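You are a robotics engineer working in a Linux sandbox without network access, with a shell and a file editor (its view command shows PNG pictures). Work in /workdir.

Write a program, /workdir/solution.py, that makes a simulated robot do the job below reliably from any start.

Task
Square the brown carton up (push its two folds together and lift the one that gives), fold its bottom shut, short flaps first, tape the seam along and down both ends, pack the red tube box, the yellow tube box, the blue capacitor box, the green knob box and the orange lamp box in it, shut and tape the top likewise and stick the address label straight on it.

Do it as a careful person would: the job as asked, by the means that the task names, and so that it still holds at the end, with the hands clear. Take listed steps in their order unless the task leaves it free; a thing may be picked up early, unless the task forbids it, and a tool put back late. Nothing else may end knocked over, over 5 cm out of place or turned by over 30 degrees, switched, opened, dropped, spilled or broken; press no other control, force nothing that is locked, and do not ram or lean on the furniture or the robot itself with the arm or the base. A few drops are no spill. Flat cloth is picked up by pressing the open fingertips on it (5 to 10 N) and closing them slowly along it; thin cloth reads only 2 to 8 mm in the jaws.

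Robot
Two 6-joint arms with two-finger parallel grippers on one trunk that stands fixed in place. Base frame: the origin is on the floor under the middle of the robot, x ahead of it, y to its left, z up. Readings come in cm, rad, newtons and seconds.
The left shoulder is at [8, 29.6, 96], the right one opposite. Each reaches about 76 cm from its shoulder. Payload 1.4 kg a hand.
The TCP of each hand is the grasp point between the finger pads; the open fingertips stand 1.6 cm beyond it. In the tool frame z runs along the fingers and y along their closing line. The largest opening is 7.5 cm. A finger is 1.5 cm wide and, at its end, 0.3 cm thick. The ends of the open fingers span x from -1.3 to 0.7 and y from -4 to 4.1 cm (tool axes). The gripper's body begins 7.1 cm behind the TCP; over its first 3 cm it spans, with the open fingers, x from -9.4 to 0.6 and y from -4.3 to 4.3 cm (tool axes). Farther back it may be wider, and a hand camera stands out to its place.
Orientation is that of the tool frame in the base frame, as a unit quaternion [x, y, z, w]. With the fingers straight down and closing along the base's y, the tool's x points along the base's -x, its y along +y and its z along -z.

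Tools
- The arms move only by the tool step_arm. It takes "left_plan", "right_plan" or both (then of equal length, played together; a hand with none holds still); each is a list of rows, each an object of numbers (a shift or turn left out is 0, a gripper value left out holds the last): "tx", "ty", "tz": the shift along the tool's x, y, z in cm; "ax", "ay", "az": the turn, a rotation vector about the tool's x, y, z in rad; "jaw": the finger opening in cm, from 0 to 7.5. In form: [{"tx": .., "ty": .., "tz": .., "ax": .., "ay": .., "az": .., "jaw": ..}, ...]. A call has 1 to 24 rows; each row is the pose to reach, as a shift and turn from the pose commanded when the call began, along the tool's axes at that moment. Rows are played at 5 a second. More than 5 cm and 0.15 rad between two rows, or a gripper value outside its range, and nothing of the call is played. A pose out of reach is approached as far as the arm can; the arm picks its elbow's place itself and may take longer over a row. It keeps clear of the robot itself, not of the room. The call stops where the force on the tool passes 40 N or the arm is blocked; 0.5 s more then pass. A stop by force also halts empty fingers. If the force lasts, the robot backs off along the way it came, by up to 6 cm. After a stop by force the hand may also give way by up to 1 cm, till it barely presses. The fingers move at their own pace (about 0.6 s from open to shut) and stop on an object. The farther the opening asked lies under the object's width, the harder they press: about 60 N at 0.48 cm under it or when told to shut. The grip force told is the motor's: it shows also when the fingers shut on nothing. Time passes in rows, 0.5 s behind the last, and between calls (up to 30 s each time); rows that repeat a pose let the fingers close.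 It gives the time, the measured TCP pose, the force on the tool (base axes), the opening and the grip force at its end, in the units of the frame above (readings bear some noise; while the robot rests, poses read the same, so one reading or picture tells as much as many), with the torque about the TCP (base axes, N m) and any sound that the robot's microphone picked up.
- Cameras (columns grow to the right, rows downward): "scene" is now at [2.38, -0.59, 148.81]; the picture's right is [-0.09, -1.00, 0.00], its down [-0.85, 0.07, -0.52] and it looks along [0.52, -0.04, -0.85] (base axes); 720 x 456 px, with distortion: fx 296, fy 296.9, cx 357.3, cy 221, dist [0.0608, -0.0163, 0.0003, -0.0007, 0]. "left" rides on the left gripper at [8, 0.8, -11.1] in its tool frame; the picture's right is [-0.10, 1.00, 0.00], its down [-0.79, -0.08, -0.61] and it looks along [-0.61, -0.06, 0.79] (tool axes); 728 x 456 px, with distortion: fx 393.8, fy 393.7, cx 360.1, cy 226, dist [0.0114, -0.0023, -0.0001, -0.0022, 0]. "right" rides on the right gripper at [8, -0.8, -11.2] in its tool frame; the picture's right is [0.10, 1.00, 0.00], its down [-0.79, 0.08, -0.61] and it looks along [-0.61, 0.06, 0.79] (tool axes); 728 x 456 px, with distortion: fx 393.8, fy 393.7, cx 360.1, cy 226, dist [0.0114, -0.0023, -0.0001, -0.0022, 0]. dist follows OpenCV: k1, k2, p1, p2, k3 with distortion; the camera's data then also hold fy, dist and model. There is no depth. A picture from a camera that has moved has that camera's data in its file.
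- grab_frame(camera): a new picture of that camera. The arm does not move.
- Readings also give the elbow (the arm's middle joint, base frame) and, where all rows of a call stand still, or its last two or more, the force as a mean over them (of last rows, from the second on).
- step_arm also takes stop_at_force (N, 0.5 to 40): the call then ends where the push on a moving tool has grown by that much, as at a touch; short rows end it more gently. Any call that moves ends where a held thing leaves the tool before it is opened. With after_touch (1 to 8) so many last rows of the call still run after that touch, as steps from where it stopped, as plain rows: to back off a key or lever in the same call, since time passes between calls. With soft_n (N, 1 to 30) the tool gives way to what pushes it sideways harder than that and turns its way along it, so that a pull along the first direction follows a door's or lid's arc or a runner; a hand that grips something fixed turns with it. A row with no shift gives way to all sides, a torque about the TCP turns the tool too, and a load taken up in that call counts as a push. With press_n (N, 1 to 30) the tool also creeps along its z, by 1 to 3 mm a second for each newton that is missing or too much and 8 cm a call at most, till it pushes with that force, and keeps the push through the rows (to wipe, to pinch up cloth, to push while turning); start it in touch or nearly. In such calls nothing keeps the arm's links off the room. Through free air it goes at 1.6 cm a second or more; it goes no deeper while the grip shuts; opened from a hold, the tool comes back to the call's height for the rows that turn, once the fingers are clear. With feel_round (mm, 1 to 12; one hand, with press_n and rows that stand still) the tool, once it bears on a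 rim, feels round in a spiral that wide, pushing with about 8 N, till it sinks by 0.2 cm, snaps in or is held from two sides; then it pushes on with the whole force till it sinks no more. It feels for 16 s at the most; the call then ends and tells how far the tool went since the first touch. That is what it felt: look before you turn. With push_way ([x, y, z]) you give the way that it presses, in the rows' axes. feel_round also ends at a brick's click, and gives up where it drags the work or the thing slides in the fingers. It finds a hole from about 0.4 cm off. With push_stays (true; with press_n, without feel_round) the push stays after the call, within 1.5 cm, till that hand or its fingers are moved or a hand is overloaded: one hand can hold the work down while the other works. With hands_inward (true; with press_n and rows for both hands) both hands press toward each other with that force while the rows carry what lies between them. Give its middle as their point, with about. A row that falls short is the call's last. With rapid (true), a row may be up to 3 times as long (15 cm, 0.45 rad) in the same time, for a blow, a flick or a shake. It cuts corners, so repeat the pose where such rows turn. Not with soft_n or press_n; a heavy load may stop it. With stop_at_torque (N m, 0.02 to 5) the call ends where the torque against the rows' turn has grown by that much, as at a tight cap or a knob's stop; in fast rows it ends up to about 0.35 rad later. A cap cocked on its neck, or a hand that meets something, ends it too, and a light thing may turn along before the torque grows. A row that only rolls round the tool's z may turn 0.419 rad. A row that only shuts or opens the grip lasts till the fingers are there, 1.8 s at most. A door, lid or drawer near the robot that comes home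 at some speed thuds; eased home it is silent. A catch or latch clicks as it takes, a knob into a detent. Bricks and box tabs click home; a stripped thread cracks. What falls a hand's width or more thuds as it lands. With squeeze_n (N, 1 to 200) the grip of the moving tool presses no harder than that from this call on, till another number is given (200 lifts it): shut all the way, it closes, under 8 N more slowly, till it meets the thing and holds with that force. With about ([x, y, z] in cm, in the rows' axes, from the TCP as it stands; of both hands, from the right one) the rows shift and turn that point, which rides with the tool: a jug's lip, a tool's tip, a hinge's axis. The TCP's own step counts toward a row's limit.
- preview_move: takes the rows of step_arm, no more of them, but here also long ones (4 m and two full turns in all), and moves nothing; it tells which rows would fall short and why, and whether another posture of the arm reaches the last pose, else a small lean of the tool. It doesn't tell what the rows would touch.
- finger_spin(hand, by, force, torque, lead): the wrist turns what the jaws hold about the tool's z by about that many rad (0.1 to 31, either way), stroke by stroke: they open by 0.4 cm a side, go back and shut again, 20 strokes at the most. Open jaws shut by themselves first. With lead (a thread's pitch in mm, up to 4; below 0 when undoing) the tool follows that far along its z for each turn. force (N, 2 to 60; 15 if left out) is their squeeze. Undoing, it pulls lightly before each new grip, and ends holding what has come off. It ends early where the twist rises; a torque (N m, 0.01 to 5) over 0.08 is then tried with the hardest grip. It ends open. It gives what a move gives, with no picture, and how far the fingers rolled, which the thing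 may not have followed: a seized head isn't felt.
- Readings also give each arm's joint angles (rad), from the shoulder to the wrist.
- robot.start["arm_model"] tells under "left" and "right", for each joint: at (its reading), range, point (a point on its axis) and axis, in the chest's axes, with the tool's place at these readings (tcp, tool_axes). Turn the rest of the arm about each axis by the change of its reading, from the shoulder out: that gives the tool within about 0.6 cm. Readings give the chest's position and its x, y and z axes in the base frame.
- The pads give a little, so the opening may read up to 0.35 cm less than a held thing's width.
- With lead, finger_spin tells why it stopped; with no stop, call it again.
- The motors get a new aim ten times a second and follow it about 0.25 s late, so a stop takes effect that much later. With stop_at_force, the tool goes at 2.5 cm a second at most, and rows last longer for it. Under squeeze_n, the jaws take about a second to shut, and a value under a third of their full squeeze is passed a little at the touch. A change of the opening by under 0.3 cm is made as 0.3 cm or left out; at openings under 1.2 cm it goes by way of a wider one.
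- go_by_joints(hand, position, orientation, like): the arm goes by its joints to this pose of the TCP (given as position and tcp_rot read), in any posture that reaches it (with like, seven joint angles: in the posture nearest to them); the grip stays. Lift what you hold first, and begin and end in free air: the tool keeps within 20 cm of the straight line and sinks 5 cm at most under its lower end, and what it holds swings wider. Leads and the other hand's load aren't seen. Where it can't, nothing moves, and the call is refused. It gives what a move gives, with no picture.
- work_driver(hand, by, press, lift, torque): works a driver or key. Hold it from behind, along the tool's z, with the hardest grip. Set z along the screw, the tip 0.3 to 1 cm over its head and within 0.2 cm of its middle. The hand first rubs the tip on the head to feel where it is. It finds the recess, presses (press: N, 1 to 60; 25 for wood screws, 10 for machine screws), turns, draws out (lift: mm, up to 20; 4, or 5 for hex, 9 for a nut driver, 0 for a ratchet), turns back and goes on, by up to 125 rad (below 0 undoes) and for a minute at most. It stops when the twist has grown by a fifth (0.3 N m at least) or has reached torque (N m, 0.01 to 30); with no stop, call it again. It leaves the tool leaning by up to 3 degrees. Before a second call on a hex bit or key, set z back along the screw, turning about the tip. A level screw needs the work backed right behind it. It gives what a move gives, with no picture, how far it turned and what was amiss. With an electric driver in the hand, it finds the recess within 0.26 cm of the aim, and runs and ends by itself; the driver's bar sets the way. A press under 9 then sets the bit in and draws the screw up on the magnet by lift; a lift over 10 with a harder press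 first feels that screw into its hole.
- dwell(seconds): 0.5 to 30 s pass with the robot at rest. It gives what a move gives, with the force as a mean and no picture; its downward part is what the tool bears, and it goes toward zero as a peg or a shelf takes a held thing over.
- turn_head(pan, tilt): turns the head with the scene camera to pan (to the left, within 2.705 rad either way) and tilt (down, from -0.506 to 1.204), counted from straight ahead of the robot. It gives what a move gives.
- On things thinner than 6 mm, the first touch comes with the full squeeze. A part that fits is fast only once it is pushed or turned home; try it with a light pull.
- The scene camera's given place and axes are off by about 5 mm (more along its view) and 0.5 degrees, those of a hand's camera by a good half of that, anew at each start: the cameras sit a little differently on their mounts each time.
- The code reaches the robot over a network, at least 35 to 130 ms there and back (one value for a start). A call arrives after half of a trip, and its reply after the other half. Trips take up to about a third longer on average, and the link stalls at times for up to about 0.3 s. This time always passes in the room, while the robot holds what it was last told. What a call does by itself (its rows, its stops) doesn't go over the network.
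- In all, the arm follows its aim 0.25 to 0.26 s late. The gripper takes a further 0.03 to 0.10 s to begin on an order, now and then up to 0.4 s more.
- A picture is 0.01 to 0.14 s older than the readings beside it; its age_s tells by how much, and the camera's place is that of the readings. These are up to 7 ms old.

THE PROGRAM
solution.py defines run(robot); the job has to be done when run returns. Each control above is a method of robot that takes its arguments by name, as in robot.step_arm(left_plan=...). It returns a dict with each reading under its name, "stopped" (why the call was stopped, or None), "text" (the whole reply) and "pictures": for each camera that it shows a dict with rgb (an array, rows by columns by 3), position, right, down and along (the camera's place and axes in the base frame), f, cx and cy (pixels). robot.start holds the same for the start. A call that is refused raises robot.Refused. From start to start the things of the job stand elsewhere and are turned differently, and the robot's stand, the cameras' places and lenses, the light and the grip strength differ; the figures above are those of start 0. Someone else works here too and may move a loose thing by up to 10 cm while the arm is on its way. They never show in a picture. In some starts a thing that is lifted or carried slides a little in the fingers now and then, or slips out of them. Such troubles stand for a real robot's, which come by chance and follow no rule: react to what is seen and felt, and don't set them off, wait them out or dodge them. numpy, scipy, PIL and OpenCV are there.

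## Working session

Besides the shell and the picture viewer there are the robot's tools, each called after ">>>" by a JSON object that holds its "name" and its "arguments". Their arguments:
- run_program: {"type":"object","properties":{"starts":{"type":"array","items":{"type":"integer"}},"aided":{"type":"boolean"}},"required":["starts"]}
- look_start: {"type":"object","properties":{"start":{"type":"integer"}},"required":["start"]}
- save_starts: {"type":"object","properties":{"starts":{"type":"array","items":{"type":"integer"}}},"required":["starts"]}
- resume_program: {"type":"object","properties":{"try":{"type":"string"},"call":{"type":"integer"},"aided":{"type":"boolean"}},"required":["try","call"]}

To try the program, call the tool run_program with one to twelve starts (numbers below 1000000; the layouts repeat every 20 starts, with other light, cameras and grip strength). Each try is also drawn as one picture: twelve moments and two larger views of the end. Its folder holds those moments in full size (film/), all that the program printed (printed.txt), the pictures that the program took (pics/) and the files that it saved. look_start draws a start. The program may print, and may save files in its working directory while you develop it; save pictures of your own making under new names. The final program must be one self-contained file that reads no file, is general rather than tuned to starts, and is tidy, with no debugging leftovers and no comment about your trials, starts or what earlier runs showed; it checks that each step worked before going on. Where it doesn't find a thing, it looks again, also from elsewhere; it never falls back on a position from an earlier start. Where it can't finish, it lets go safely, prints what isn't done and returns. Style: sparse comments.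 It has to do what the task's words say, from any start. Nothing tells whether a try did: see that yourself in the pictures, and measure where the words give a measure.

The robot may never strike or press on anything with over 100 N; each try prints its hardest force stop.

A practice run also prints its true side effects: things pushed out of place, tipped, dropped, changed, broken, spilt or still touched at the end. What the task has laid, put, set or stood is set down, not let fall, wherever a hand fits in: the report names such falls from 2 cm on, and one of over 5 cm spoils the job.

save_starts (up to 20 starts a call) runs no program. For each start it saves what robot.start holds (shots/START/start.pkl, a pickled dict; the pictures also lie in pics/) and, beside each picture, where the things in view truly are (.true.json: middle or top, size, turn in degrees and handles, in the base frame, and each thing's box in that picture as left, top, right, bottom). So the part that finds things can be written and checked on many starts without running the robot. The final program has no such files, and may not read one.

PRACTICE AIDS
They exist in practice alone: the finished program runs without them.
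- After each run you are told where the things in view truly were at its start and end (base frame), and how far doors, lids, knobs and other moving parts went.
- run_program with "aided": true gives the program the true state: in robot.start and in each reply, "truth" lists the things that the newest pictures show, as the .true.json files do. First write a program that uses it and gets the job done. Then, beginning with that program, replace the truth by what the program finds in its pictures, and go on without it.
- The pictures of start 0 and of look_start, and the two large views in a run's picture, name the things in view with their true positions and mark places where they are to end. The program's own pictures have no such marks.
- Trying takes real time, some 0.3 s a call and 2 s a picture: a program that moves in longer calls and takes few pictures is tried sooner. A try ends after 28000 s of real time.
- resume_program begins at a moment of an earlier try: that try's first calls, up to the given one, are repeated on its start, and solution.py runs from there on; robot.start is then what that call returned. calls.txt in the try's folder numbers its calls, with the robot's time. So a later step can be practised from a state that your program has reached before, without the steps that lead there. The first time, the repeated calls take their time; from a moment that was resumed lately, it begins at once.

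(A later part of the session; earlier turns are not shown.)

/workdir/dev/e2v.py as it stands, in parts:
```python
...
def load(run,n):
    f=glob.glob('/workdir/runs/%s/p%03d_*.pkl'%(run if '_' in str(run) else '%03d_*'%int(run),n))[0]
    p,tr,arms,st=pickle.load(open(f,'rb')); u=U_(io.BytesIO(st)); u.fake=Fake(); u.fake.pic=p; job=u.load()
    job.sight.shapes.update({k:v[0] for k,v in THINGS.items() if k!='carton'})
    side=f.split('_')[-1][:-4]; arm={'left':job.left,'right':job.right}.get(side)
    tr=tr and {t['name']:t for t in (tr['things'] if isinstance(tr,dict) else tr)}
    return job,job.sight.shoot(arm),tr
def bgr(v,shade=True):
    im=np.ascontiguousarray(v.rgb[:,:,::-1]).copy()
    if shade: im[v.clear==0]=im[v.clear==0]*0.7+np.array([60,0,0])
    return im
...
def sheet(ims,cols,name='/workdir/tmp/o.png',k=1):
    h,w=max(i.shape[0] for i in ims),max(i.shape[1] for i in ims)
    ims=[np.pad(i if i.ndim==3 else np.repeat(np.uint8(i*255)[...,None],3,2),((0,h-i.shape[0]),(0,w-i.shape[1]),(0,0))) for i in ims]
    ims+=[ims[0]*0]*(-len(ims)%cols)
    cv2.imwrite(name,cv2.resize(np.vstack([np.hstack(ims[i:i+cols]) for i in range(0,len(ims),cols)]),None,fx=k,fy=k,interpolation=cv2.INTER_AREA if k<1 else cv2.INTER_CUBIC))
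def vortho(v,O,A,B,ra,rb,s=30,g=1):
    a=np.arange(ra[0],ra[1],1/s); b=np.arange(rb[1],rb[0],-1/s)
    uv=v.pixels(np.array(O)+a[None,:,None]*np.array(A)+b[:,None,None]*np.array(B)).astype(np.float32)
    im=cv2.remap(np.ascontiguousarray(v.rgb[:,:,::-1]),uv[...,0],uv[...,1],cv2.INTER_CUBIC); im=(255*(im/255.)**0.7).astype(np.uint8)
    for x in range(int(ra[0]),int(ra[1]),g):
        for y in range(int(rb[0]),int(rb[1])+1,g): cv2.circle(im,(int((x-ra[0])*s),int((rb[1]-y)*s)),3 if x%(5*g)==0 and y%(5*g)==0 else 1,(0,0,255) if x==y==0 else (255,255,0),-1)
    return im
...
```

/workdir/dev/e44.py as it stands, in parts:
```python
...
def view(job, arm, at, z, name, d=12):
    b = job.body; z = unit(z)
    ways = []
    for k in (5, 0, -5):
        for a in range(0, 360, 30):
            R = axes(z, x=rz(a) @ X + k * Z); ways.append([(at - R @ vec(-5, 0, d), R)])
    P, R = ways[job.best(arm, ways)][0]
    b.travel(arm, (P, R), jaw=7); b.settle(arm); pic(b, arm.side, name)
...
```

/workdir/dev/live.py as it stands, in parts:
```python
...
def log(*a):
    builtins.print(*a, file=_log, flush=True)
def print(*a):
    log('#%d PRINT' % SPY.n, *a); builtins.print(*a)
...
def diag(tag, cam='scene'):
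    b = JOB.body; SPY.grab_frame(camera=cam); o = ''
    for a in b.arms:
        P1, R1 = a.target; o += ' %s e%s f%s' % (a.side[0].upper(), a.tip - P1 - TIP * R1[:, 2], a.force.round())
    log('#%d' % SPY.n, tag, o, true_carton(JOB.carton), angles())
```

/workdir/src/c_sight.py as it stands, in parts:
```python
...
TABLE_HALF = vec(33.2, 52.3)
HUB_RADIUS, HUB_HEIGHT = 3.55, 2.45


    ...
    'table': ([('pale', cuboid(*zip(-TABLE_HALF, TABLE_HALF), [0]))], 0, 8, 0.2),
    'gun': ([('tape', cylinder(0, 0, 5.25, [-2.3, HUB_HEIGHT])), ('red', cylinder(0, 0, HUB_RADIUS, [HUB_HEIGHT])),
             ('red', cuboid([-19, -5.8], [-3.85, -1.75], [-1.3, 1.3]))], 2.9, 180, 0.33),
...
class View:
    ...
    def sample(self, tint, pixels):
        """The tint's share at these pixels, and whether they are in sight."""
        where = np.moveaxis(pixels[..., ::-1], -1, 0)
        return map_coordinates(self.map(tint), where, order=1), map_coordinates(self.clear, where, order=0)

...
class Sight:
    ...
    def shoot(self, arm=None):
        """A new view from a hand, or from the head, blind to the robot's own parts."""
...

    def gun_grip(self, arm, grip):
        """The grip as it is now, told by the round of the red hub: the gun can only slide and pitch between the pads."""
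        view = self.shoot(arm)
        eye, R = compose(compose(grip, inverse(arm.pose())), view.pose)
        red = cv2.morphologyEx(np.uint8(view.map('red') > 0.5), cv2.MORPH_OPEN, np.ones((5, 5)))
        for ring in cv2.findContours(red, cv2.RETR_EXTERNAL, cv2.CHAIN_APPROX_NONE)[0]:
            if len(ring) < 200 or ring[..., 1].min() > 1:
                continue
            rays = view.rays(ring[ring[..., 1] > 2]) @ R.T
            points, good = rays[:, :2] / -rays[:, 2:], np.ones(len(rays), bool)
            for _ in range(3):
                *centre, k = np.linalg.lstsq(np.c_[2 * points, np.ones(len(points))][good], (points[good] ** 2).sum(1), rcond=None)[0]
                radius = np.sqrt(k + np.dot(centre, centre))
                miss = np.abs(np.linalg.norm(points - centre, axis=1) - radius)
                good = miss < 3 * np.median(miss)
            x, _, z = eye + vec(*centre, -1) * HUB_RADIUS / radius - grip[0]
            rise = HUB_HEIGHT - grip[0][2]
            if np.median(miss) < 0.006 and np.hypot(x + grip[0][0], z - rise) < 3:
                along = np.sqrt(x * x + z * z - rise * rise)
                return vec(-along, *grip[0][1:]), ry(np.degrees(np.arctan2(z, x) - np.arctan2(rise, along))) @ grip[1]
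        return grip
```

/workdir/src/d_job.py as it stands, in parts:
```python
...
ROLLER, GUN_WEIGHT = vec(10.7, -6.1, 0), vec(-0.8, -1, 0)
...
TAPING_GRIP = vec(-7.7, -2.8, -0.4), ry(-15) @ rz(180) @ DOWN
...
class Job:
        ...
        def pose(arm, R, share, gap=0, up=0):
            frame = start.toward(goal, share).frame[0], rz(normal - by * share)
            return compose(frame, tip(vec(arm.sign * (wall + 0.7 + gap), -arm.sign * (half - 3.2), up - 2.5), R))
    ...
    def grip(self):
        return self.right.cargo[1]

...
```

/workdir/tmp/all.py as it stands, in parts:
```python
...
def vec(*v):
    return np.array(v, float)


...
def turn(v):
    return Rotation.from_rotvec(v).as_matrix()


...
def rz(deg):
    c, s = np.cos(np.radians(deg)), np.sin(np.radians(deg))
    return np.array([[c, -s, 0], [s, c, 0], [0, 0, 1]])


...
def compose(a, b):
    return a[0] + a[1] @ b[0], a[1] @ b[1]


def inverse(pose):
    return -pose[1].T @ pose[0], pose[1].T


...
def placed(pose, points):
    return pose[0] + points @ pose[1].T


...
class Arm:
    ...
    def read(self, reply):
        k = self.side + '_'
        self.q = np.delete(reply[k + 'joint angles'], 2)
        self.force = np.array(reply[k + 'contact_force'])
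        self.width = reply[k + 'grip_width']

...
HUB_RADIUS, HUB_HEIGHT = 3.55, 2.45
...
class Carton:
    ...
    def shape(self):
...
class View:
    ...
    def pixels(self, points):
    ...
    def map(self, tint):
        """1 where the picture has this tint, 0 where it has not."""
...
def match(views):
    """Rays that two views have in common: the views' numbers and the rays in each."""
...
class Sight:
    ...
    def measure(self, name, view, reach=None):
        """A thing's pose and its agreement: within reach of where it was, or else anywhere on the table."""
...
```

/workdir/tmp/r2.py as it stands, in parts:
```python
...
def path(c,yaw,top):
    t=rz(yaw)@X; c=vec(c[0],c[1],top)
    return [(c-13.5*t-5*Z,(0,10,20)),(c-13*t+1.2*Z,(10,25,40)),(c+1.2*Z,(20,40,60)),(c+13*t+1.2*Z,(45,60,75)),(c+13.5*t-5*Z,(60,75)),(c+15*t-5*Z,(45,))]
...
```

```bash
cd /workdir && cat > tmp/g8.py <<'E'
exec(open('dev/e2v.py').read())
ims=[]
for run,n in (('074_start3',277),('074_start11',445),('074_start18',314),('074_start18',430)):
    job,v,tr=load(run,n); ims.append(bgr(v,False))
sheet(ims,2)
E
python3 tmp/g8.py
```

```text
(no output)
```

View /workdir/tmp/o.png

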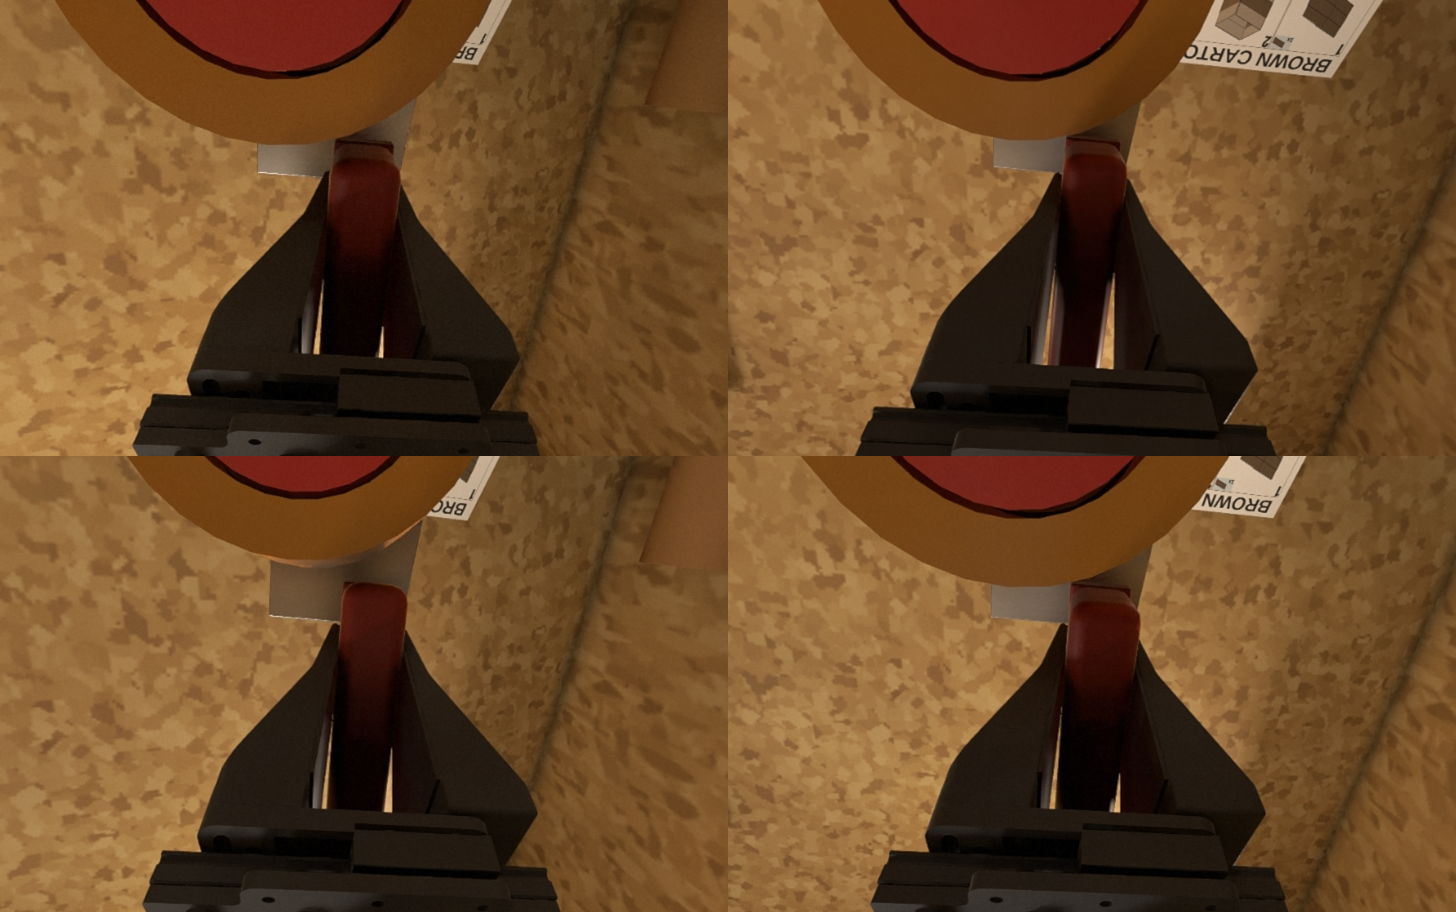

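```bash
cd /workdir && grep -n "gun right" runs/074_start0/log.txt | head -8; cat > tmp/g9.py <<'E'
exec(open('dev/e2v.py').read())
import re
ims=[]
L=open('runs/074_start0/log.txt').read()
ns=[int(x) for x in re.findall(r'#(\d+)   gun right',L)]
print(ns)
for n in ns[:2]:
    job,v,tr=load('074_start0',n); P,R=job.sight.measure('gun',v,3)[0]
    print(placed(inverse((P,R)),v.pose[0]))
    for z in (2.45,-2.6):
        ims.append(vortho(v,P+z*Z,R[:,0],R[:,1],(-10,6),(-7,6),45))
sheet(ims,2)
E
python3 tmp/g9.py
```

```text
2:#48   gun right [ 57.  -41.8   9.4] 0.64 err [ 0.  -0.2  0.  -0.6] tilt 0
57:#375   gun right [ 46.1 -50.9  52.6] 0.48 err [-0.2 -0.6  0.  -1.4] tilt 0
74:#455   gun right [ 46.  -50.2  54.1] 0.47 err [-0.2 -0.5  0.  -0.9] tilt 0
112:#696   gun right [ 46.1 -50.3  54. ] 0.48 err [-0.2 -0.6  0.  -1. ] tilt 0
129:#777   gun right [ 46.2 -50.4  53.8] 0.47 err [-0.1 -0.5  0.  -1.2] tilt 0
139:#824   gun right [ 46.4 -49.8  54.4] 0.58 err [ 0.  -0.   0.  -0.6] tilt 0
[48, 375, 455, 696, 777, 824]
[-26.58  -3.52  14.75]
[-1.48 -1.24 22.22]
```

View /workdir/tmp/o.png

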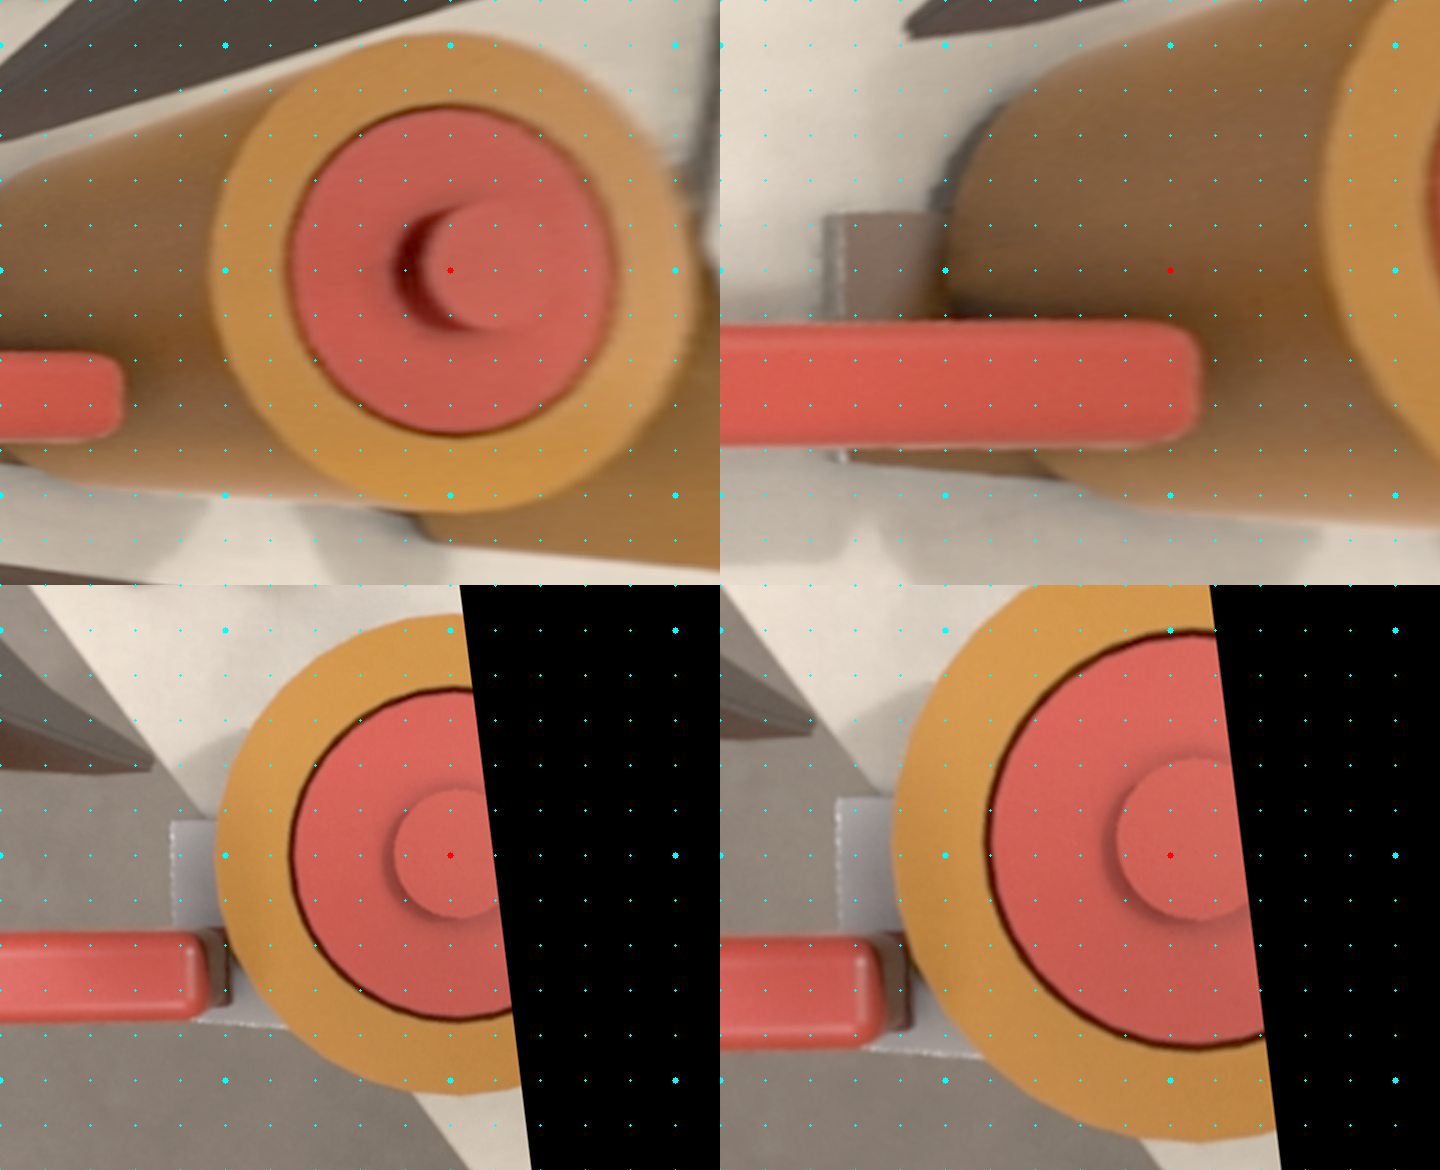

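```bash
cd /workdir && cat > tmp/g10.py <<'E'
exec(open('dev/e2v.py').read())
import re,time
ARC=np.radians(np.linspace(120,240,16))
RAD=np.c_[np.cos(ARC),np.sin(ARC),0*ARC]
EDGES=[(3.75*RAD+HUB_HEIGHT*Z,RAD),(5.33*RAD+HUB_HEIGHT*Z,RAD),(np.linspace((-7.4,-0.9,-2.6),(-7.4,1.1,-2.6),16),X+0*RAD),(np.linspace((-7.3,1.28,-2.6),(-6.5,1.28,-2.6),16),Y+0*RAD)]
PTS,NRM=map(np.array,zip(*EDGES))
def fit(view,gun,seed=0):
    rgb=np.log(cv2.GaussianBlur(view.rgb.astype(np.float32),(0,0),1)+8)
    maps=np.dstack([rgb[...,1],2*(rgb[...,0]-rgb[...,2])])
    piv=vec(-7.7,0,0)
    rng=np.random.default_rng(seed); mean,cov=np.zeros(4),np.diag([0.7,0.3,1,0.1])**2
    for margin in np.geomspace(0.35,0.05,9):
        w=rng.multivariate_normal(mean,cov,1500)
        R=Rotation.from_rotvec(w[:,3:]*Y).as_matrix()
        p=np.einsum('nij,sekj->nseki',R,np.array([PTS-margin*NRM,PTS+margin*NRM])-piv)+piv+w[:,None,None,None,:3]
        uv=view.pixels(placed(gun,p)).astype(np.float32).reshape(len(w),-1,2)
        c=cv2.remap(maps,uv,None,cv2.INTER_LINEAR,borderMode=cv2.BORDER_REPLICATE).reshape(*p.shape[:-1],2)
        d=(c[:,1]-c[:,0]).mean(2)
        e=np.c_[d[:,0,0],np.linalg.norm(d[:,1:],axis=2)]
        s=np.minimum(e,0.5+0.2*e).sum(1)
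        k=np.argsort(s)[-60:]; mean,cov=w[k].mean(0),1.5*np.cov(w[k].T)
    return mean,e[k].mean(0),compose(gun,(piv+mean[:3]-turn(mean[3]*Y)@piv,turn(mean[3]*Y)))
ims=[];D=[]
for run in sorted(os.listdir('runs')):
    if int(run[:3])<66 or not os.path.exists('runs/%s/log.txt'%run): continue
    L=open('runs/%s/log.txt'%run).read().split('\n')
    for i,l in enumerate(L):
        m=re.match(r'#(\d+)   grip',l)
        if not m: continue
        n=int(m[1])
        try: job,v,tr=load(run,n); t=tr['red tape gun']
        except Exception as ex: continue
        arm=job.right; H=arm.pose(); G0=compose(H,inverse(TAPING_GRIP))
        if G0[1][2,0]>-0.8: continue
        c=placed(inverse(G0),np.array(t['centre'])); h=placed(inverse(G0),np.array(t['handles'][0]))
        pitch=np.degrees(np.arctan2(c[2]-h[2],c[0]-h[0])); zr=c[2]+np.tan(np.radians(pitch))*14.5
        t0=time.time(); w,e,G=fit(v,G0); t0=time.time()-t0
        ce=placed(inverse(G0),placed(G,vec(-3.8,-1.05,0))); re_=placed(inverse(G0),placed(G,ROLLER))
        print(run[1:],n,'c-est',c-ce,'pitch %.1f est %.1f'%(pitch,-np.degrees(w[3])),'roller %.1f est %.1f diff %.1f'%(zr,re_[2],zr-re_[2]),e,'%.1f'%t0)
        im=bgr(v,False)
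        for u in v.pixels(placed(G,PTS.reshape(-1,3))): cv2.circle(im,tuple(np.int32(u+.5)),1,(0,255,0),-1)
        ims.append(im[:220,60:500])
sheet(ims[::2][:16],4,k=0.85)
E
python3 tmp/g10.py
```

```text
66_start3 278 c-est [0.65 0.11 0.54] pitch -0.7 est -1.6 roller -0.1 est -0.8 diff 0.8 [0.64 0.77 0.69 0.56] 0.3
67_start3 278 c-est [0.71 0.07 0.62] pitch -0.6 est -1.6 roller -0.3 est -1.2 diff 0.9 [0.49 0.78 0.66 0.56] 0.3
67_start3 363 c-est [ 0.72 -0.02  0.37] pitch -1.2 est -1.9 roller -0.7 est -1.2 diff 0.5 [0.57 0.66 0.59 0.49] 0.4
67_start3 600 c-est [0.71 0.15 0.62] pitch -0.9 est -1.6 roller -0.1 est -0.9 diff 0.8 [0.54 1.05 0.66 0.52] 0.3
67_start3 676 c-est [0.69 0.16 0.46] pitch -0.8 est -1.9 roller -0.5 est -1.2 diff 0.7 [0.4  0.85 0.65 0.41] 0.3
67_start3 723 c-est [0.71 0.14 0.3 ] pitch -1.1 est -1.8 roller -1.3 est -1.8 diff 0.5 [0.5  0.7  0.66 0.31] 0.3
67_start3 770 c-est [0.68 0.06 0.68] pitch -0.7 est -2.1 roller -0.1 est -1.1 diff 1.0 [0.46 0.89 0.69 0.47] 0.3
74_start0 385 c-est [0.65 0.22 0.59] pitch -0.6 est -2.0 roller 0.2 est -0.8 diff 1.0 [0.57 0.8  0.63 0.5 ] 0.3
74_start0 465 c-est [0.56 0.23 0.5 ] pitch -0.4 est -1.2 roller 0.2 est -0.5 diff 0.7 [0.49 0.64 0.51 0.44] 0.3
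74_start0 706 c-est [0.64 0.15 0.58] pitch -1.0 est -2.2 roller -0.3 est -1.1 diff 0.9 [0.67 1.17 0.62 0.3 ] 0.3
74_start0 787 c-est [0.66 0.21 0.58] pitch -1.0 est -1.8 roller -0.1 est -0.9 diff 0.8 [0.36 0.76 0.64 0.27] 0.3
74_start11 281 c-est [0.73 0.45 0.5 ] pitch -2.7 est -4.3 roller -0.9 est -1.8 diff 0.9 [0.53 1.02 0.65 0.53] 0.3
74_start11 319 c-est [0.79 0.45 0.51] pitch -5.2 est -6.5 roller -2.2 est -3.1 diff 0.8 [0.47 0.97 0.59 0.41] 0.3
74_start11 399 c-est [0.66 0.41 0.15] pitch -0.7 est -1.5 roller -0.7 est -1.0 diff 0.3 [0.46 0.5  0.6  0.44] 0.3
74_start11 445 c-est [ 0.71  0.48 -0.06] pitch -0.9 est -1.7 roller -1.7 est -1.8 diff 0.2 [0.84 0.64 0.56 0.34] 0.3
74_start11 481 c-est [0.72 0.46 0.12] pitch -3.7 est -4.7 roller -2.2 est -2.5 diff 0.4 [0.75 0.87 0.56 0.47] 0.3
74_start15 316 c-est [0.68 0.22 0.18] pitch -1.4 est -2.6 roller 0.1 est -0.4 diff 0.5 [0.57 0.75 0.69 0.65] 0.3
74_start15 352 c-est [0.71 0.32 0.02] pitch -1.4 est -2.4 roller -0.6 est -0.9 diff 0.3 [0.51 0.8  0.65 0.56] 0.3
74_start15 399 c-est [0.75 0.28 0.23] pitch -0.8 est -2.3 roller -0.3 est -0.9 diff 0.6 [0.43 0.69 0.7  0.63] 0.3
74_start18 314 c-est [0.53 0.34 0.27] pitch -9.3 est -10.5 roller -4.0 est -4.5 diff 0.5 [0.77 0.95 0.53 0.27] 0.3
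74_start18 350 c-est [0.49 0.31 0.28] pitch -3.1 est -4.2 roller -1.4 est -1.9 diff 0.6 [0.63 1.06 0.47 0.34] 0.3
74_start18 430 c-est [0.51 0.3  0.42] pitch -0.3 est -1.0 roller -0.0 est -0.6 diff 0.6 [0.47 0.65 0.53 0.47] 0.3
74_start18 466 c-est [0.56 0.28 0.33] pitch -4.9 est -5.6 roller -1.4 est -1.9 diff 0.5 [0.66 0.87 0.52 0.48] 0.3
74_start18 502 c-est [0.61 0.35 0.48] pitch -4.1 est -4.4 roller -1.0 est -1.6 diff 0.5 [0.34 0.98 0.51 0.43] 0.3
74_start3 277 c-est [0.72 0.07 0.65] pitch -0.6 est -2.2 roller 0.0 est -1.0 diff 1.1 [0.58 0.93 0.66 0.62] 0.3
74_start3 324 c-est [0.76 0.04 0.75] pitch -0.5 est -2.0 roller 0.1 est -1.0 diff 1.1 [0.48 0.72 0.68 0.63] 0.3
74_start3 404 c-est [0.64 0.02 0.41] pitch -1.5 est -1.4 roller -0.6 est -1.0 diff 0.4 [0.47 0.74 0.6  0.45] 0.4
74_start3 645 c-est [ 0.72 -0.    0.65] pitch -0.8 est -2.0 roller -0.5 est -1.5 diff 1.0 [0.37 0.9  0.68 0.41] 0.3
74_start3 726 c-est [0.65 0.05 0.42] pitch -1.3 est -2.4 roller -1.4 est -2.1 diff 0.7 [0.65 1.07 0.65 0.31] 0.3
74_start3 773 c-est [ 0.77 -0.05  0.86] pitch -0.7 est -2.4 roller -0.1 est -1.4 diff 1.3 [0.41 0.68 0.67 0.48] 0.4
75_start18 430 c-est [0.63 0.26 0.42] pitch -1.6 est -1.7 roller -0.2 est -0.7 diff 0.5 [0.32 0.62 0.53 0.42] 0.3
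75_start18 468 c-est [0.55 0.27 0.27] pitch -4.2 est -4.7 roller -0.9 est -1.3 diff 0.4 [0.7  0.99 0.51 0.5 ] 0.3
```

View /workdir/tmp/o.png

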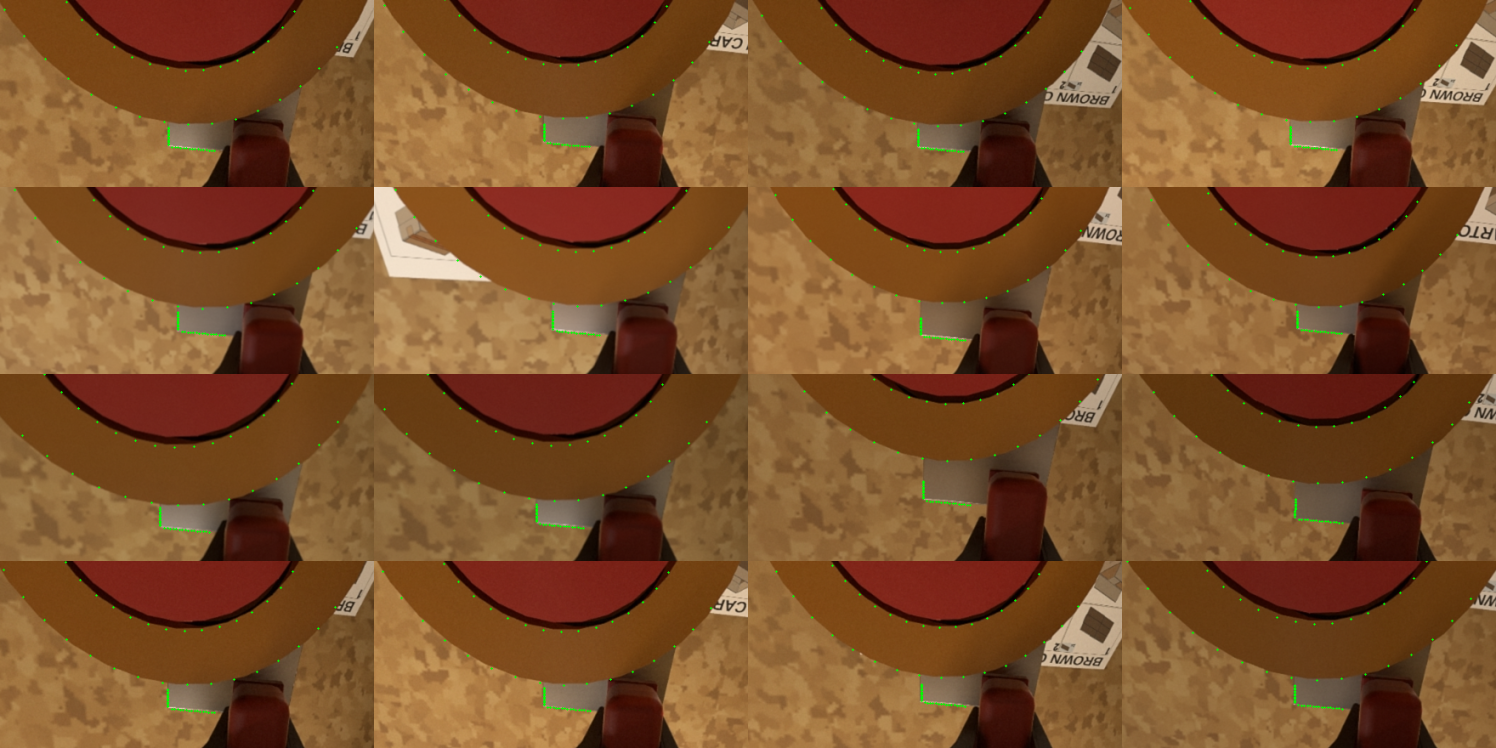

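```bash
cd /workdir && sed -e 's/if G0\[1\]\[2,0\]>-0.8: continue/if G0[1][2,0]<-0.8 or job.grip[1][0,0]<0: continue/' -e 's/int(run\[:3\])<66/int(run[:3])<74/' tmp/g10.py > tmp/g11.py && python3 tmp/g11.py; grep -h "  grip" runs/074_start0/log.txt runs/074_start3/log.txt| cut -c1-150
```

```text
74_start0 399 c-est [-0.18  0.16 -0.41] pitch -0.4 est 10.0 roller -0.2 est 2.9 diff -3.0 [1.1  0.85 0.97 0.01] 0.3
74_start0 480 c-est [-0.16  0.21 -0.28] pitch -0.6 est 10.8 roller -0.3 est 2.8 diff -3.1 [0.92 0.76 0.92 0.  ] 0.4
74_start0 721 c-est [-0.24  0.15 -0.23] pitch -0.9 est 11.4 roller -0.5 est 2.8 diff -3.3 [1.05 0.88 0.9  0.01] 0.3
74_start0 802 c-est [-0.22  0.14 -0.29] pitch -0.6 est 11.0 roller -0.4 est 2.8 diff -3.2 [1.2  0.84 0.94 0.01] 0.3
74_start11 293 c-est [-0.59  0.15 -0.28] pitch -2.2 est 10.6 roller -1.0 est 2.5 diff -3.5 [0.93 0.88 0.8  0.  ] 0.3
74_start11 333 c-est [-0.71  0.05 -0.35] pitch -5.2 est 11.2 roller -2.6 est 1.9 diff -4.5 [0.82 0.86 0.81 0.01] 0.3
74_start11 414 c-est [-0.44  0.2  -0.22] pitch -0.5 est 10.1 roller -0.9 est 2.0 diff -2.9 [1.14 0.87 0.87 0.  ] 0.3
74_start11 455 c-est [-0.54  0.06 -0.32] pitch -1.3 est 10.7 roller -2.0 est 1.3 diff -3.3 [1.19 0.81 0.91 0.  ] 0.3
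74_start11 496 c-est [-0.7   0.05 -0.34] pitch -3.9 est 11.1 roller -2.4 est 1.7 diff -4.1 [0.9  0.86 0.82 0.01] 0.3
74_start15 326 c-est [ 0.14 -0.36 -0.55] pitch -1.1 est 9.1 roller -0.1 est 3.1 diff -3.1 [0.64 0.95 0.75 0.  ] 0.3
74_start15 367 c-est [ 0.01 -0.44 -0.75] pitch -0.3 est 11.9 roller -0.4 est 3.4 diff -3.8 [0.89 0.91 0.78 0.03] 0.3
74_start18 324 c-est [-1.08  0.12 -0.59] pitch -9.5 est 16.6 roller -4.6 est 2.5 diff -7.2 [0.77 0.65 0.57 0.02] 0.3
74_start18 364 c-est [ 0.19  0.04 -0.38] pitch -3.2 est -4.8 roller -1.9 est -2.0 diff 0.0 [0.3  0.94 0.17 0.1 ] 0.3
74_start18 440 c-est [-0.28  0.11 -0.48] pitch 0.4 est 12.1 roller -0.2 est 3.2 diff -3.4 [0.91 0.92 0.87 0.  ] 0.3
74_start18 476 c-est [-0.65  0.17 -0.47] pitch -5.9 est 13.3 roller -2.0 est 3.3 diff -5.3 [0.74 0.71 0.69 0.01] 0.3
74_start3 292 c-est [0.11 0.32 0.06] pitch -1.0 est 10.0 roller -0.3 est 2.4 diff -2.7 [0.78 0.86 0.84 0.  ] 0.4
74_start3 338 c-est [0.01 0.35 0.  ] pitch -0.8 est 9.9 roller -0.4 est 2.3 diff -2.7 [0.86 0.83 0.8  0.01] 0.6
74_start3 419 c-est [-0.02  0.35 -0.15] pitch -1.0 est 10.0 roller -0.7 est 2.2 diff -2.9 [1.12 0.8  0.83 0.01] 0.3
74_start3 660 c-est [-0.02  0.34 -0.15] pitch -0.9 est 10.4 roller -0.8 est 2.2 diff -3.0 [1.12 0.85 0.83 0.02] 0.3
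74_start3 741 c-est [-0.12  0.25 -0.19] pitch -1.2 est 11.2 roller -1.7 est 1.6 diff -3.3 [1.13 0.82 0.86 0.  ] 0.5
74_start3 788 c-est [-0.01  0.31 -0.1 ] pitch -0.8 est 10.1 roller -0.4 est 2.4 diff -2.8 [0.95 0.97 0.84 0.  ] 0.3
75_start18 442 c-est [-0.3  0.1 -0.2] pitch 0.1 est 10.8 roller 0.1 est 3.0 diff -2.9 [0.66 0.84 0.8  0.01] 0.3
75_start18 479 c-est [ 0.1   0.05 -0.65] pitch -5.6 est -4.7 roller -1.8 est -0.9 diff -0.9 [0.64 0.78 0.2  0.6 ] 0.3
#385   grip [-7.6 -2.8 -0.4] turn [0.  0.3 0. ] 1.00 err [-0.6 -0.1 -0.3] [-12.6  -2.7   0.5] w 2.17
#399   grip [-7.7 -2.8 -0.4] turn [ 0.  -1.1 -0. ] 1.00 err [-0.4 -0.   0. ] [-12.8  -2.8  -0.1] w 2.17
#465   grip [-7.8 -2.8 -0.4] turn [ 0.   2.1 -0. ] 1.00 err [-0.4 -0.1 -0.1] [-12.8  -2.8   0.5] w 2.17
#480   grip [-7.9 -2.8 -0.4] turn [ 0.  -1.4  0. ] 1.00 err [-0.3 -0.   0.2] [-12.9  -2.8   0. ] w 2.17
#706   grip [-7.9 -2.8 -0.4] turn [0.  1.8 0. ] 1.00 err [-0.4 -0.1  0.1] [-12.7  -2.7   0.3] w 2.17
#721   grip [-8.1 -2.8 -0.4] turn [ 0.  -1.3 -0. ] 1.00 err [-0.3  0.1  0.4] [-12.8  -2.8  -0.1] w 2.17
#787   grip [-7.8 -2.8 -0.4] turn [0.  0.5 0. ] 1.00 err [-0.5 -0.  -0.1] [-12.6  -2.8   0.3] w 2.17
#802   grip [-7.9 -2.8 -0.4] turn [ 0.  -0.5  0. ] 1.00 err [-0.3  0.   0.3] [-12.8  -2.8  -0.2] w 2.17
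#277   grip [-7.8 -2.8 -0.4] turn [0.  1.9 0. ] 1.00 err [-0.5 -0.1 -0. ] [-12.5  -2.7   0.4] w 2.18
#292   grip [-7.7 -2.8 -0.4] turn [ 0.  -1.6  0. ] 1.00 err [-0.6 -0.1  0.1] [-12.7  -2.7   0.1] w 2.18
#324   grip [-7.8 -2.8 -0.4] turn [0.  1.2 0. ] 1.00 err [-0.6 -0.  -0.2] [-12.6  -2.7   0.4] w 2.18
#338   grip [-7.7 -2.8 -0.4] turn [ 0.  -2.1  0. ] 1.00 err [-0.5 -0.1  0.1] [-12.5  -2.7  -0.1] w 2.18
#404   grip [-7.6 -2.8 -0.4] turn [0.  0.1 0. ] 1.00 err [-0.5  0.1  0.2] [-12.6  -2.8   0.1] w 2.18
#419   grip [-7.6 -2.8 -0.4] turn [ 0.  -3.4  0. ] 1.00 err [-0.6 -0.1  0.2] [-12.5  -2.8  -0.6] w 2.18
#645   grip [-7.5 -2.8 -0.4] turn [ 0.  -2.1 -0. ] 1.00 err [-0.7 -0.   0.1] [-12.4  -2.8  -0.4] w 2.18
#660   grip [-7.6 -2.8 -0.4] turn [ 0.  -2.2  0. ] 1.00 err [-0.7 -0.1  0.3] [-12.5  -2.8  -0.8] w 2.18
#726   grip [-7.3 -2.8 -0.4] turn [ 0.  -7.6 -0. ] 1.00 err [-0.9 -0.1  0.5] [-12.1  -2.8  -1.5] w 2.18
#741   grip [-7.4 -2.8 -0.4] turn [ 0.  -3.7 -0. ] 1.00 err [-1.   0.   0.5] [-12.   -2.8  -2.1] w 2.18
#773   grip [-7.7 -2.8 -0.4] turn [0. 0. 0.] 1.00 err [-0.6 -0.  -0. ] [-12.5  -2.8   0.2] w 2.18
#788   grip [-7.7 -2.8 -0.4] turn [-0.  -1.5  0. ] 1.00 err [-0.6 -0.2  0.1] [-12.6  -2.6  -0.2] w 2.18
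```

```bash
cd /workdir && cp -r src old/src_ctx8 && cat dev/dry2.py; cat dev/ed.py; cat dev/lg.sh; cat dev/w.sh
```

```text
"""offline dry run of the whole job on layouts: python3 dev/dry2.py 0 8 ..."""
import os,sys,traceback,pickle,time,glob
src=''.join(open(f).read() for f in sorted(glob.glob('/workdir/src/[a-e]_*.py')))
open('/workdir/tmp/all.py','w').write(src); exec(compile(src,'/workdir/tmp/all.py','exec'))
np.set_printoptions(precision=1,suppress=True,linewidth=170)
LAY=pickle.load(open('/workdir/tmp/lay0.pkl','rb'))
FIX={8:((54,-23,3),(-20,-5)),15:((59,-24,1),(-15,-5)),12:(None,(-5,-5)),1:((64,-13,-3),(-10,-5))}
NM={'red':'red tube box','yellow':'yellow tube box','blue':'blue capacitor box','green':'green knob box','orange':'orange lamp box'}
SEEN=set()
def layout(s):
    card,sh,T=LAY[s]; c,h=FIX.get(s,(None,None))
    if c: card=vec(c[0],c[1],74),rz(c[2])
    if h: sh=vec(*h,0)
    P={'card':card,'table':(vec(63.2,-2.3,74)+sh,rz(0)),'gun':(vec(57,-41.6,76.9)+sh,rz(10)),'paper':(vec(74,38.8,74)+sh,rz(0))}
    for k,n in {**NM,'label':'address label','carton':'brown carton'}.items(): P[k]=np.array(T[n]['centre']),rz(T[n]['yaw']+90)
    return P
SKIP=('drive','track','glide','move','shift','travel','joints','<listcomp>','<dictcomp>','<genexpr>','<lambda>','press','jaws','fold','roll','attempt','tried','rest')
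def where():
    st=[x for x in traceback.extract_stack() if x.filename.endswith('all.py') and x.name not in SKIP]
    return '%s/%s:%d'%(st[-2].name[:7] if len(st)>1 else '',st[-1].name,st[-1].lineno)
class Mock:
    Refused=RuntimeError
    def __getattr__(s,k): return lambda **kw:s.start
def one(s,verbose):
    P=layout(s); worst={}; near={}; rows=[0]; ev=[]
    robot=Mock(); robot.start=pickle.load(open(f'/workdir/shots/{s}/start.pkl','rb')); body=Body(robot); body.note=lambda r:r
    def drive(aims,jaws=None,**o):
        b=body; rows[0]+=max(map(len,aims.values())); b.heard+='rip'; f=where()
        for a,w in (jaws or {}).items():
            a.width=w
            if 'squeeze_n' in o: a.width=2.1 if 'take_gun' in f else BOXES[last[0]][1]-.1 if '/pick' in f else 0
        for a,qs in aims.items():
            if np.abs(qs[-1]-a.aim).max()<1e-9 and not jaws: continue
            room=b.room; o_=b.left if a is b.right else b.right
            loaded=a.load is not None and np.any(a.load[0]); off=qs[-1]-a.goal
            pts=[q-off*(k/len(qs) if loaded else 0) for k,q in enumerate(qs)][::2]+[a.goal] if not loaded else [a.goal]
            pts=TRUE.pop(a,pts)
            for name in [k for k in room if k not in('carton','far','low') and not (k==last[0] and f.split('/')[1][:5] in('reach','pick:','take_','strok','stick','peel_','lay_g'))]+['arm']:
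                b.room={name:room[name]} if name!='arm' else {'far':(np.ones(3)*999,np.eye(3),np.ones(3))}
                if name!='arm': o_.balls=lambda q:(np.full((1,3),999.),np.ones(1))
                c=b.gauge(a); o_.__dict__.pop('balls',None)
                d=c(a.goal) if name=='arm' and len(aims)>1 else min(map(c,pts))
                if d<(0.5 if name!='table' else -3 if len(a.held) else -0.6):
                    k=(f,a.side[0],name); near[k]=min(d,near.get(k,9))
            b.room=room
        for a in aims: a.q=a.goal.copy(); a.aim=aims[a][-1]
    TRUE={}
    def track(frames,*a,**k):
        for arm in frames[0]: TRUE[arm]=[arm.solve(*fr[arm][0])[0] for fr in frames[::2]+frames[-1:]]
        Body.track(body,frames,*a,**k); TRUE.clear()
    body.drive=drive; body.track=track; body.wait=body.settle=lambda *a,**k:None
    for arm in body.arms:
        def joints(P,R,arm=arm):
            q,room=arm.solve(P,R)
            if room<0.04:
                k=(arm.side[0],where()); j=np.argmin(np.minimum(q-LIMITS[:,0],LIMITS[:,1]-q))+1
                if k not in worst or room<worst[k][0]: worst[k]=(room,j,P.round())
            return Arm.joints(arm,P,R)
        arm.joints=joints
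    sight=Sight(body); last=[None]
    class V:
        def fit(s,shape,pose,*a): return pose,1
        def taped(s,*a): return np.ones(3,bool)
    def spot(name,views,reach=None): sight.poses.setdefault(name,P[name]); last[0]=name; return True
    sight.shoot=lambda arm=None:V(); sight.calibrate=lambda:[]; sight.spot=spot; sight.measure=lambda n,v,r:(sight.poses[n],1)
    sight.flat_carton=lambda v:Carton('flat',*P['carton'][0][:2],heading(P['carton'][1])); sight.carton=lambda v,g,*a:(g,1); sight.gun_grip=lambda a,g:g
    job=Job(body,sight); t0=time.time()
    def stroke(ways,force):
        Job.stroke(job,ways,force)
        if len(ways)==1:
            way=list(ways.values())[0]; n=min(job.unpacked,key=lambda n:np.linalg.norm((job.poses[n][0]-way[0][0])[:2])); job.poses[n]=(job.poses[n][0]+way[-1][0]-way[0][0],job.poses[n][1]); last[0]=n
    job.stroke=stroke
    def look():
        if job.carton.stance=='flat' and job.carton.angle>60 and not moved: moved.append(1); job.place(replace(job.carton,y=job.carton.y-3.5,x=job.carton.x+1,angle=80))
        job.rest(); return V()
    job.look=look; job.shows=lambda *a:False; moved=[]
    for n in ('put_aside','draw_out','lay_gun'):
        def w(*a,n=n):
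            r=getattr(Job,n)(job,*a); k='gun' if n=='lay_gun' else a[0]; e='%s%s(%.0f,%.0f,%.0f)'%('DRAW ' if n=='draw_out' else '',k[:3],*job.poses[k][0][:2],heading(job.poses[k][1]))
            if e not in ev: ev.append(e)
        setattr(job,n,w)
    job.attempt=job.tried=lambda f,*a,**k:f(*a); err=''
    try:
        for what,step in job.steps():
            step()
            if what.startswith('square'): ev.append('sq %.1f'%job.carton.x)
    except Exception as e: err=' | '.join('%s:%d'%(x.name,x.lineno) for x in traceback.extract_tb(e.__traceback__)[1:])+' '+repr(e)
    print('==',s,'bench',np.array(job.bench),' '.join(ev),'rows',rows[0],'%.0fs'%(time.time()-t0),err and 'ERR '+err)
    lim=0.5 if verbose else 0
    o=['IK %s %s %.0f q%d'%(*k,np.degrees(v[0]),v[1]) for k,v in worst.items() if verbose or v[0]<-0.03]+['%s %s %s %.1f'%(k[0],k[1],k[2],v) for k,v in near.items() if v<lim]
    o=[x for x in o if x not in SEEN]; SEEN.update(o)
    if o: print('    '+'; '.join(o))
    return job
if __name__=='__main__':
    for s in sys.argv[1:]:
        if s!='-v': one(int(s),'-v' in sys.argv)
def sub(f,*pairs):
    f='/workdir/src/'+{'a':'a_geom','b':'b_arm','c':'c_sight','d':'d_job','e':'e_run'}[f]+'.py'; s=open(f).read()
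    for p in pairs:
        if len(p)==3:
            a=s.index(p[0]); b=s.index(p[1],a); s=s[:a]+p[2]+s[b:]
        else:
            assert s.count(p[0])==1,(s.count(p[0]),p[0]); s=s.replace(*p)
    open(f,'w').write(s)
#!/bin/bash
cd /workdir; for d in $(ls -d runs/$(ls runs | tail -1 | cut -c1-3)_*); do echo "== $d"; sed -e 's/  */ /g' -e 's/\[ /[/g' -e 's/ \]/]/g' $d/log.txt | cut -c1-220; done
#!/bin/bash
# w.sh run_dir from to
sed -n "/^$2 /,/^$3 /p" /workdir/runs/$1/where.txt | sed -e 's/  */ /g' -e 's/\[ /[/g' -e 's/ \]/]/g' -e 's/-0\. /0 /g' -e 's/\. / /g' -e 's/\.\]/]/g' -e 's/ w0.00//g' -e 's/ [a-z_]*\/\([a-z_]*\/[a-z_]*:\)/ \1/' | if [ "$4" == L ]; then sed 's/ R .*//'; elif [ "$4" == R ]; then sed 's/ L .* R / R /'; else cat; fi
```

```bash
cd /workdir && cat > tmp/ed1.py <<'E'
exec(open('dev/ed.py').read())
s=open('src/c_sight.py').read()
a=s.index('    def gun_grip')
s=s[:a]+'''    def gun_grip(self, arm, grip):
        """The grip as it is now: the gun can slide and pitch between the pads."""
        view, gun = self.shoot(arm), (grip[0], np.eye(3))
        gun = compose(compose(arm.pose(), inverse(grip)), gun)
        rng, mean, spread = np.random.default_rng(0), np.zeros(4), np.diag([0.7, 0.3, 1, 0.1]) ** 2
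        for margin in np.geomspace(0.35, 0.05, 9):
            tries = rng.multivariate_normal(mean, spread, 1500)
            sides = GUN_EDGES - grip[0] + np.multiply.outer([-margin, margin], GUN_NORMALS)
            points = np.einsum('nij,sekj->sneki', turn(tries[:, 3:] * Y), sides) + tries[:, None, None, :3]
            pixels = view.pixels(placed(gun, points))
            light, warmth = (4 * np.diff(view.sample(tint, pixels)[0], axis=0)[0].mean(-1) for tint in ('lit', 'warm'))
            contrast = np.c_[light[:, 0], np.hypot(light, warmth)[:, 1:]]
            best = np.argsort(np.minimum(contrast, 0.5 + 0.2 * contrast).sum(1))[-60:]
            mean, spread = tries[best].mean(0), 1.5 * np.cov(tries[best].T)
        if contrast[best].mean(0).min() < 0.1 or mean[3] < -0.1:
            return grip
        back = turn(-mean[3] * Y)
        return grip[0] - back @ (mean[:3] * vec(1, 0, 1)), back @ grip[1]
'''
s=s.replace('''        view, gun = self.shoot(arm), (grip[0], np.eye(3))
        gun = compose(compose(arm.pose(), inverse(grip)), gun)
''','''        view, pivot = self.shoot(arm), compose(arm.pose(), (0 * Z, grip[1].T))
''').replace('placed(gun, points))\n            light','placed(pivot, points))\n            light')
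s=s.replace('''HUB_RADIUS, HUB_HEIGHT = 3.55, 2.45
''','''
# What the hand's camera sees of the held gun: the two rims of the roll and two edges of the plate behind it.
RIM = np.array([rz(angle) @ X for angle in np.linspace(120, 240, 16)])
GUN_EDGES = np.array([3.75 * RIM + 2 * Z, 5.33 * RIM + 2 * Z, np.linspace((-7.5, -0.9, -3), (-7.5, 1.1, -3), 16),
                      np.linspace((-7.4, 1.28, -3), (-6.6, 1.28, -3), 16)])
GUN_NORMALS = np.array([RIM, RIM, [X] * 16, [Y] * 16])
''').replace('[-2.3, HUB_HEIGHT]','[-2.3, 2.45]').replace('HUB_RADIUS, [HUB_HEIGHT]','3.55, [2.45]')
open('src/c_sight.py','w').write(s)
E
python3 tmp/ed1.py; grep -n HUB src/*.py
cat > tmp/g12.py <<'E'
exec(open('dev/e2v.py').read())
import re,time
D=[]
for run in sorted(os.listdir('runs')):
    if int(run[:3])<int(sys.argv[1]) or not os.path.exists('runs/%s/log.txt'%run): continue
    L=open('runs/%s/log.txt'%run).read().split('\n')
    for i,l in enumerate(L):
        m=re.match(r'#(\d+)   grip',l)
        if not m: continue
        n=int(m[1])
        try: job,v,tr=load(run,n); t=tr['red tape gun']
        except Exception as ex: continue
        arm=job.right; H=arm.pose(); G0=compose(H,inverse(TAPING_GRIP))
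        if G0[1][2,0]>-0.8: continue
        c=placed(inverse(G0),np.array(t['centre'])); h=placed(inverse(G0),np.array(t['handles'][0]))
        pitch=np.degrees(np.arctan2(c[2]-h[2],c[0]-h[0])); zr=c[2]+np.tan(np.radians(pitch))*14.5
        t0=time.time(); g=job.sight.gun_grip(arm,TAPING_GRIP); t0=time.time()-t0; G=compose(H,inverse(g))
        ce=placed(inverse(G0),placed(G,vec(-3.8,-1.05,0))); re_=placed(inverse(G0),placed(G,ROLLER))
        ep=np.degrees(np.arcsin((G0[1].T@G[1])[2,0]))
        D.append(np.r_[c-ce,pitch-ep,zr-re_[2],t0])
        if g is TAPING_GRIP or abs(zr-re_[2])>.5: print(run,n,D[-1],g is TAPING_GRIP)
print(np.mean(D,0),np.std(D,0),len(D))
E
python3 tmp/g12.py 66
```

```text
074_start11 445 [ 0.64  0.36 -0.5  -0.04 -0.51  0.42] False
074_start18 350 [ 1.22  0.26 -0.58 -3.08 -1.36  0.41] True
074_start18 466 [ 0.42  0.13 -0.39 -1.02 -0.65  0.41] False
074_start18 502 [ 0.45  0.24 -0.33 -1.15 -0.63  0.44] False
075_start18 430 [ 0.49  0.21 -0.42 -1.57 -0.82  0.42] False
[ 0.6   0.15 -0.16 -0.24 -0.22  0.42] [0.13 0.14 0.22 0.77 0.36 0.02] 32
```

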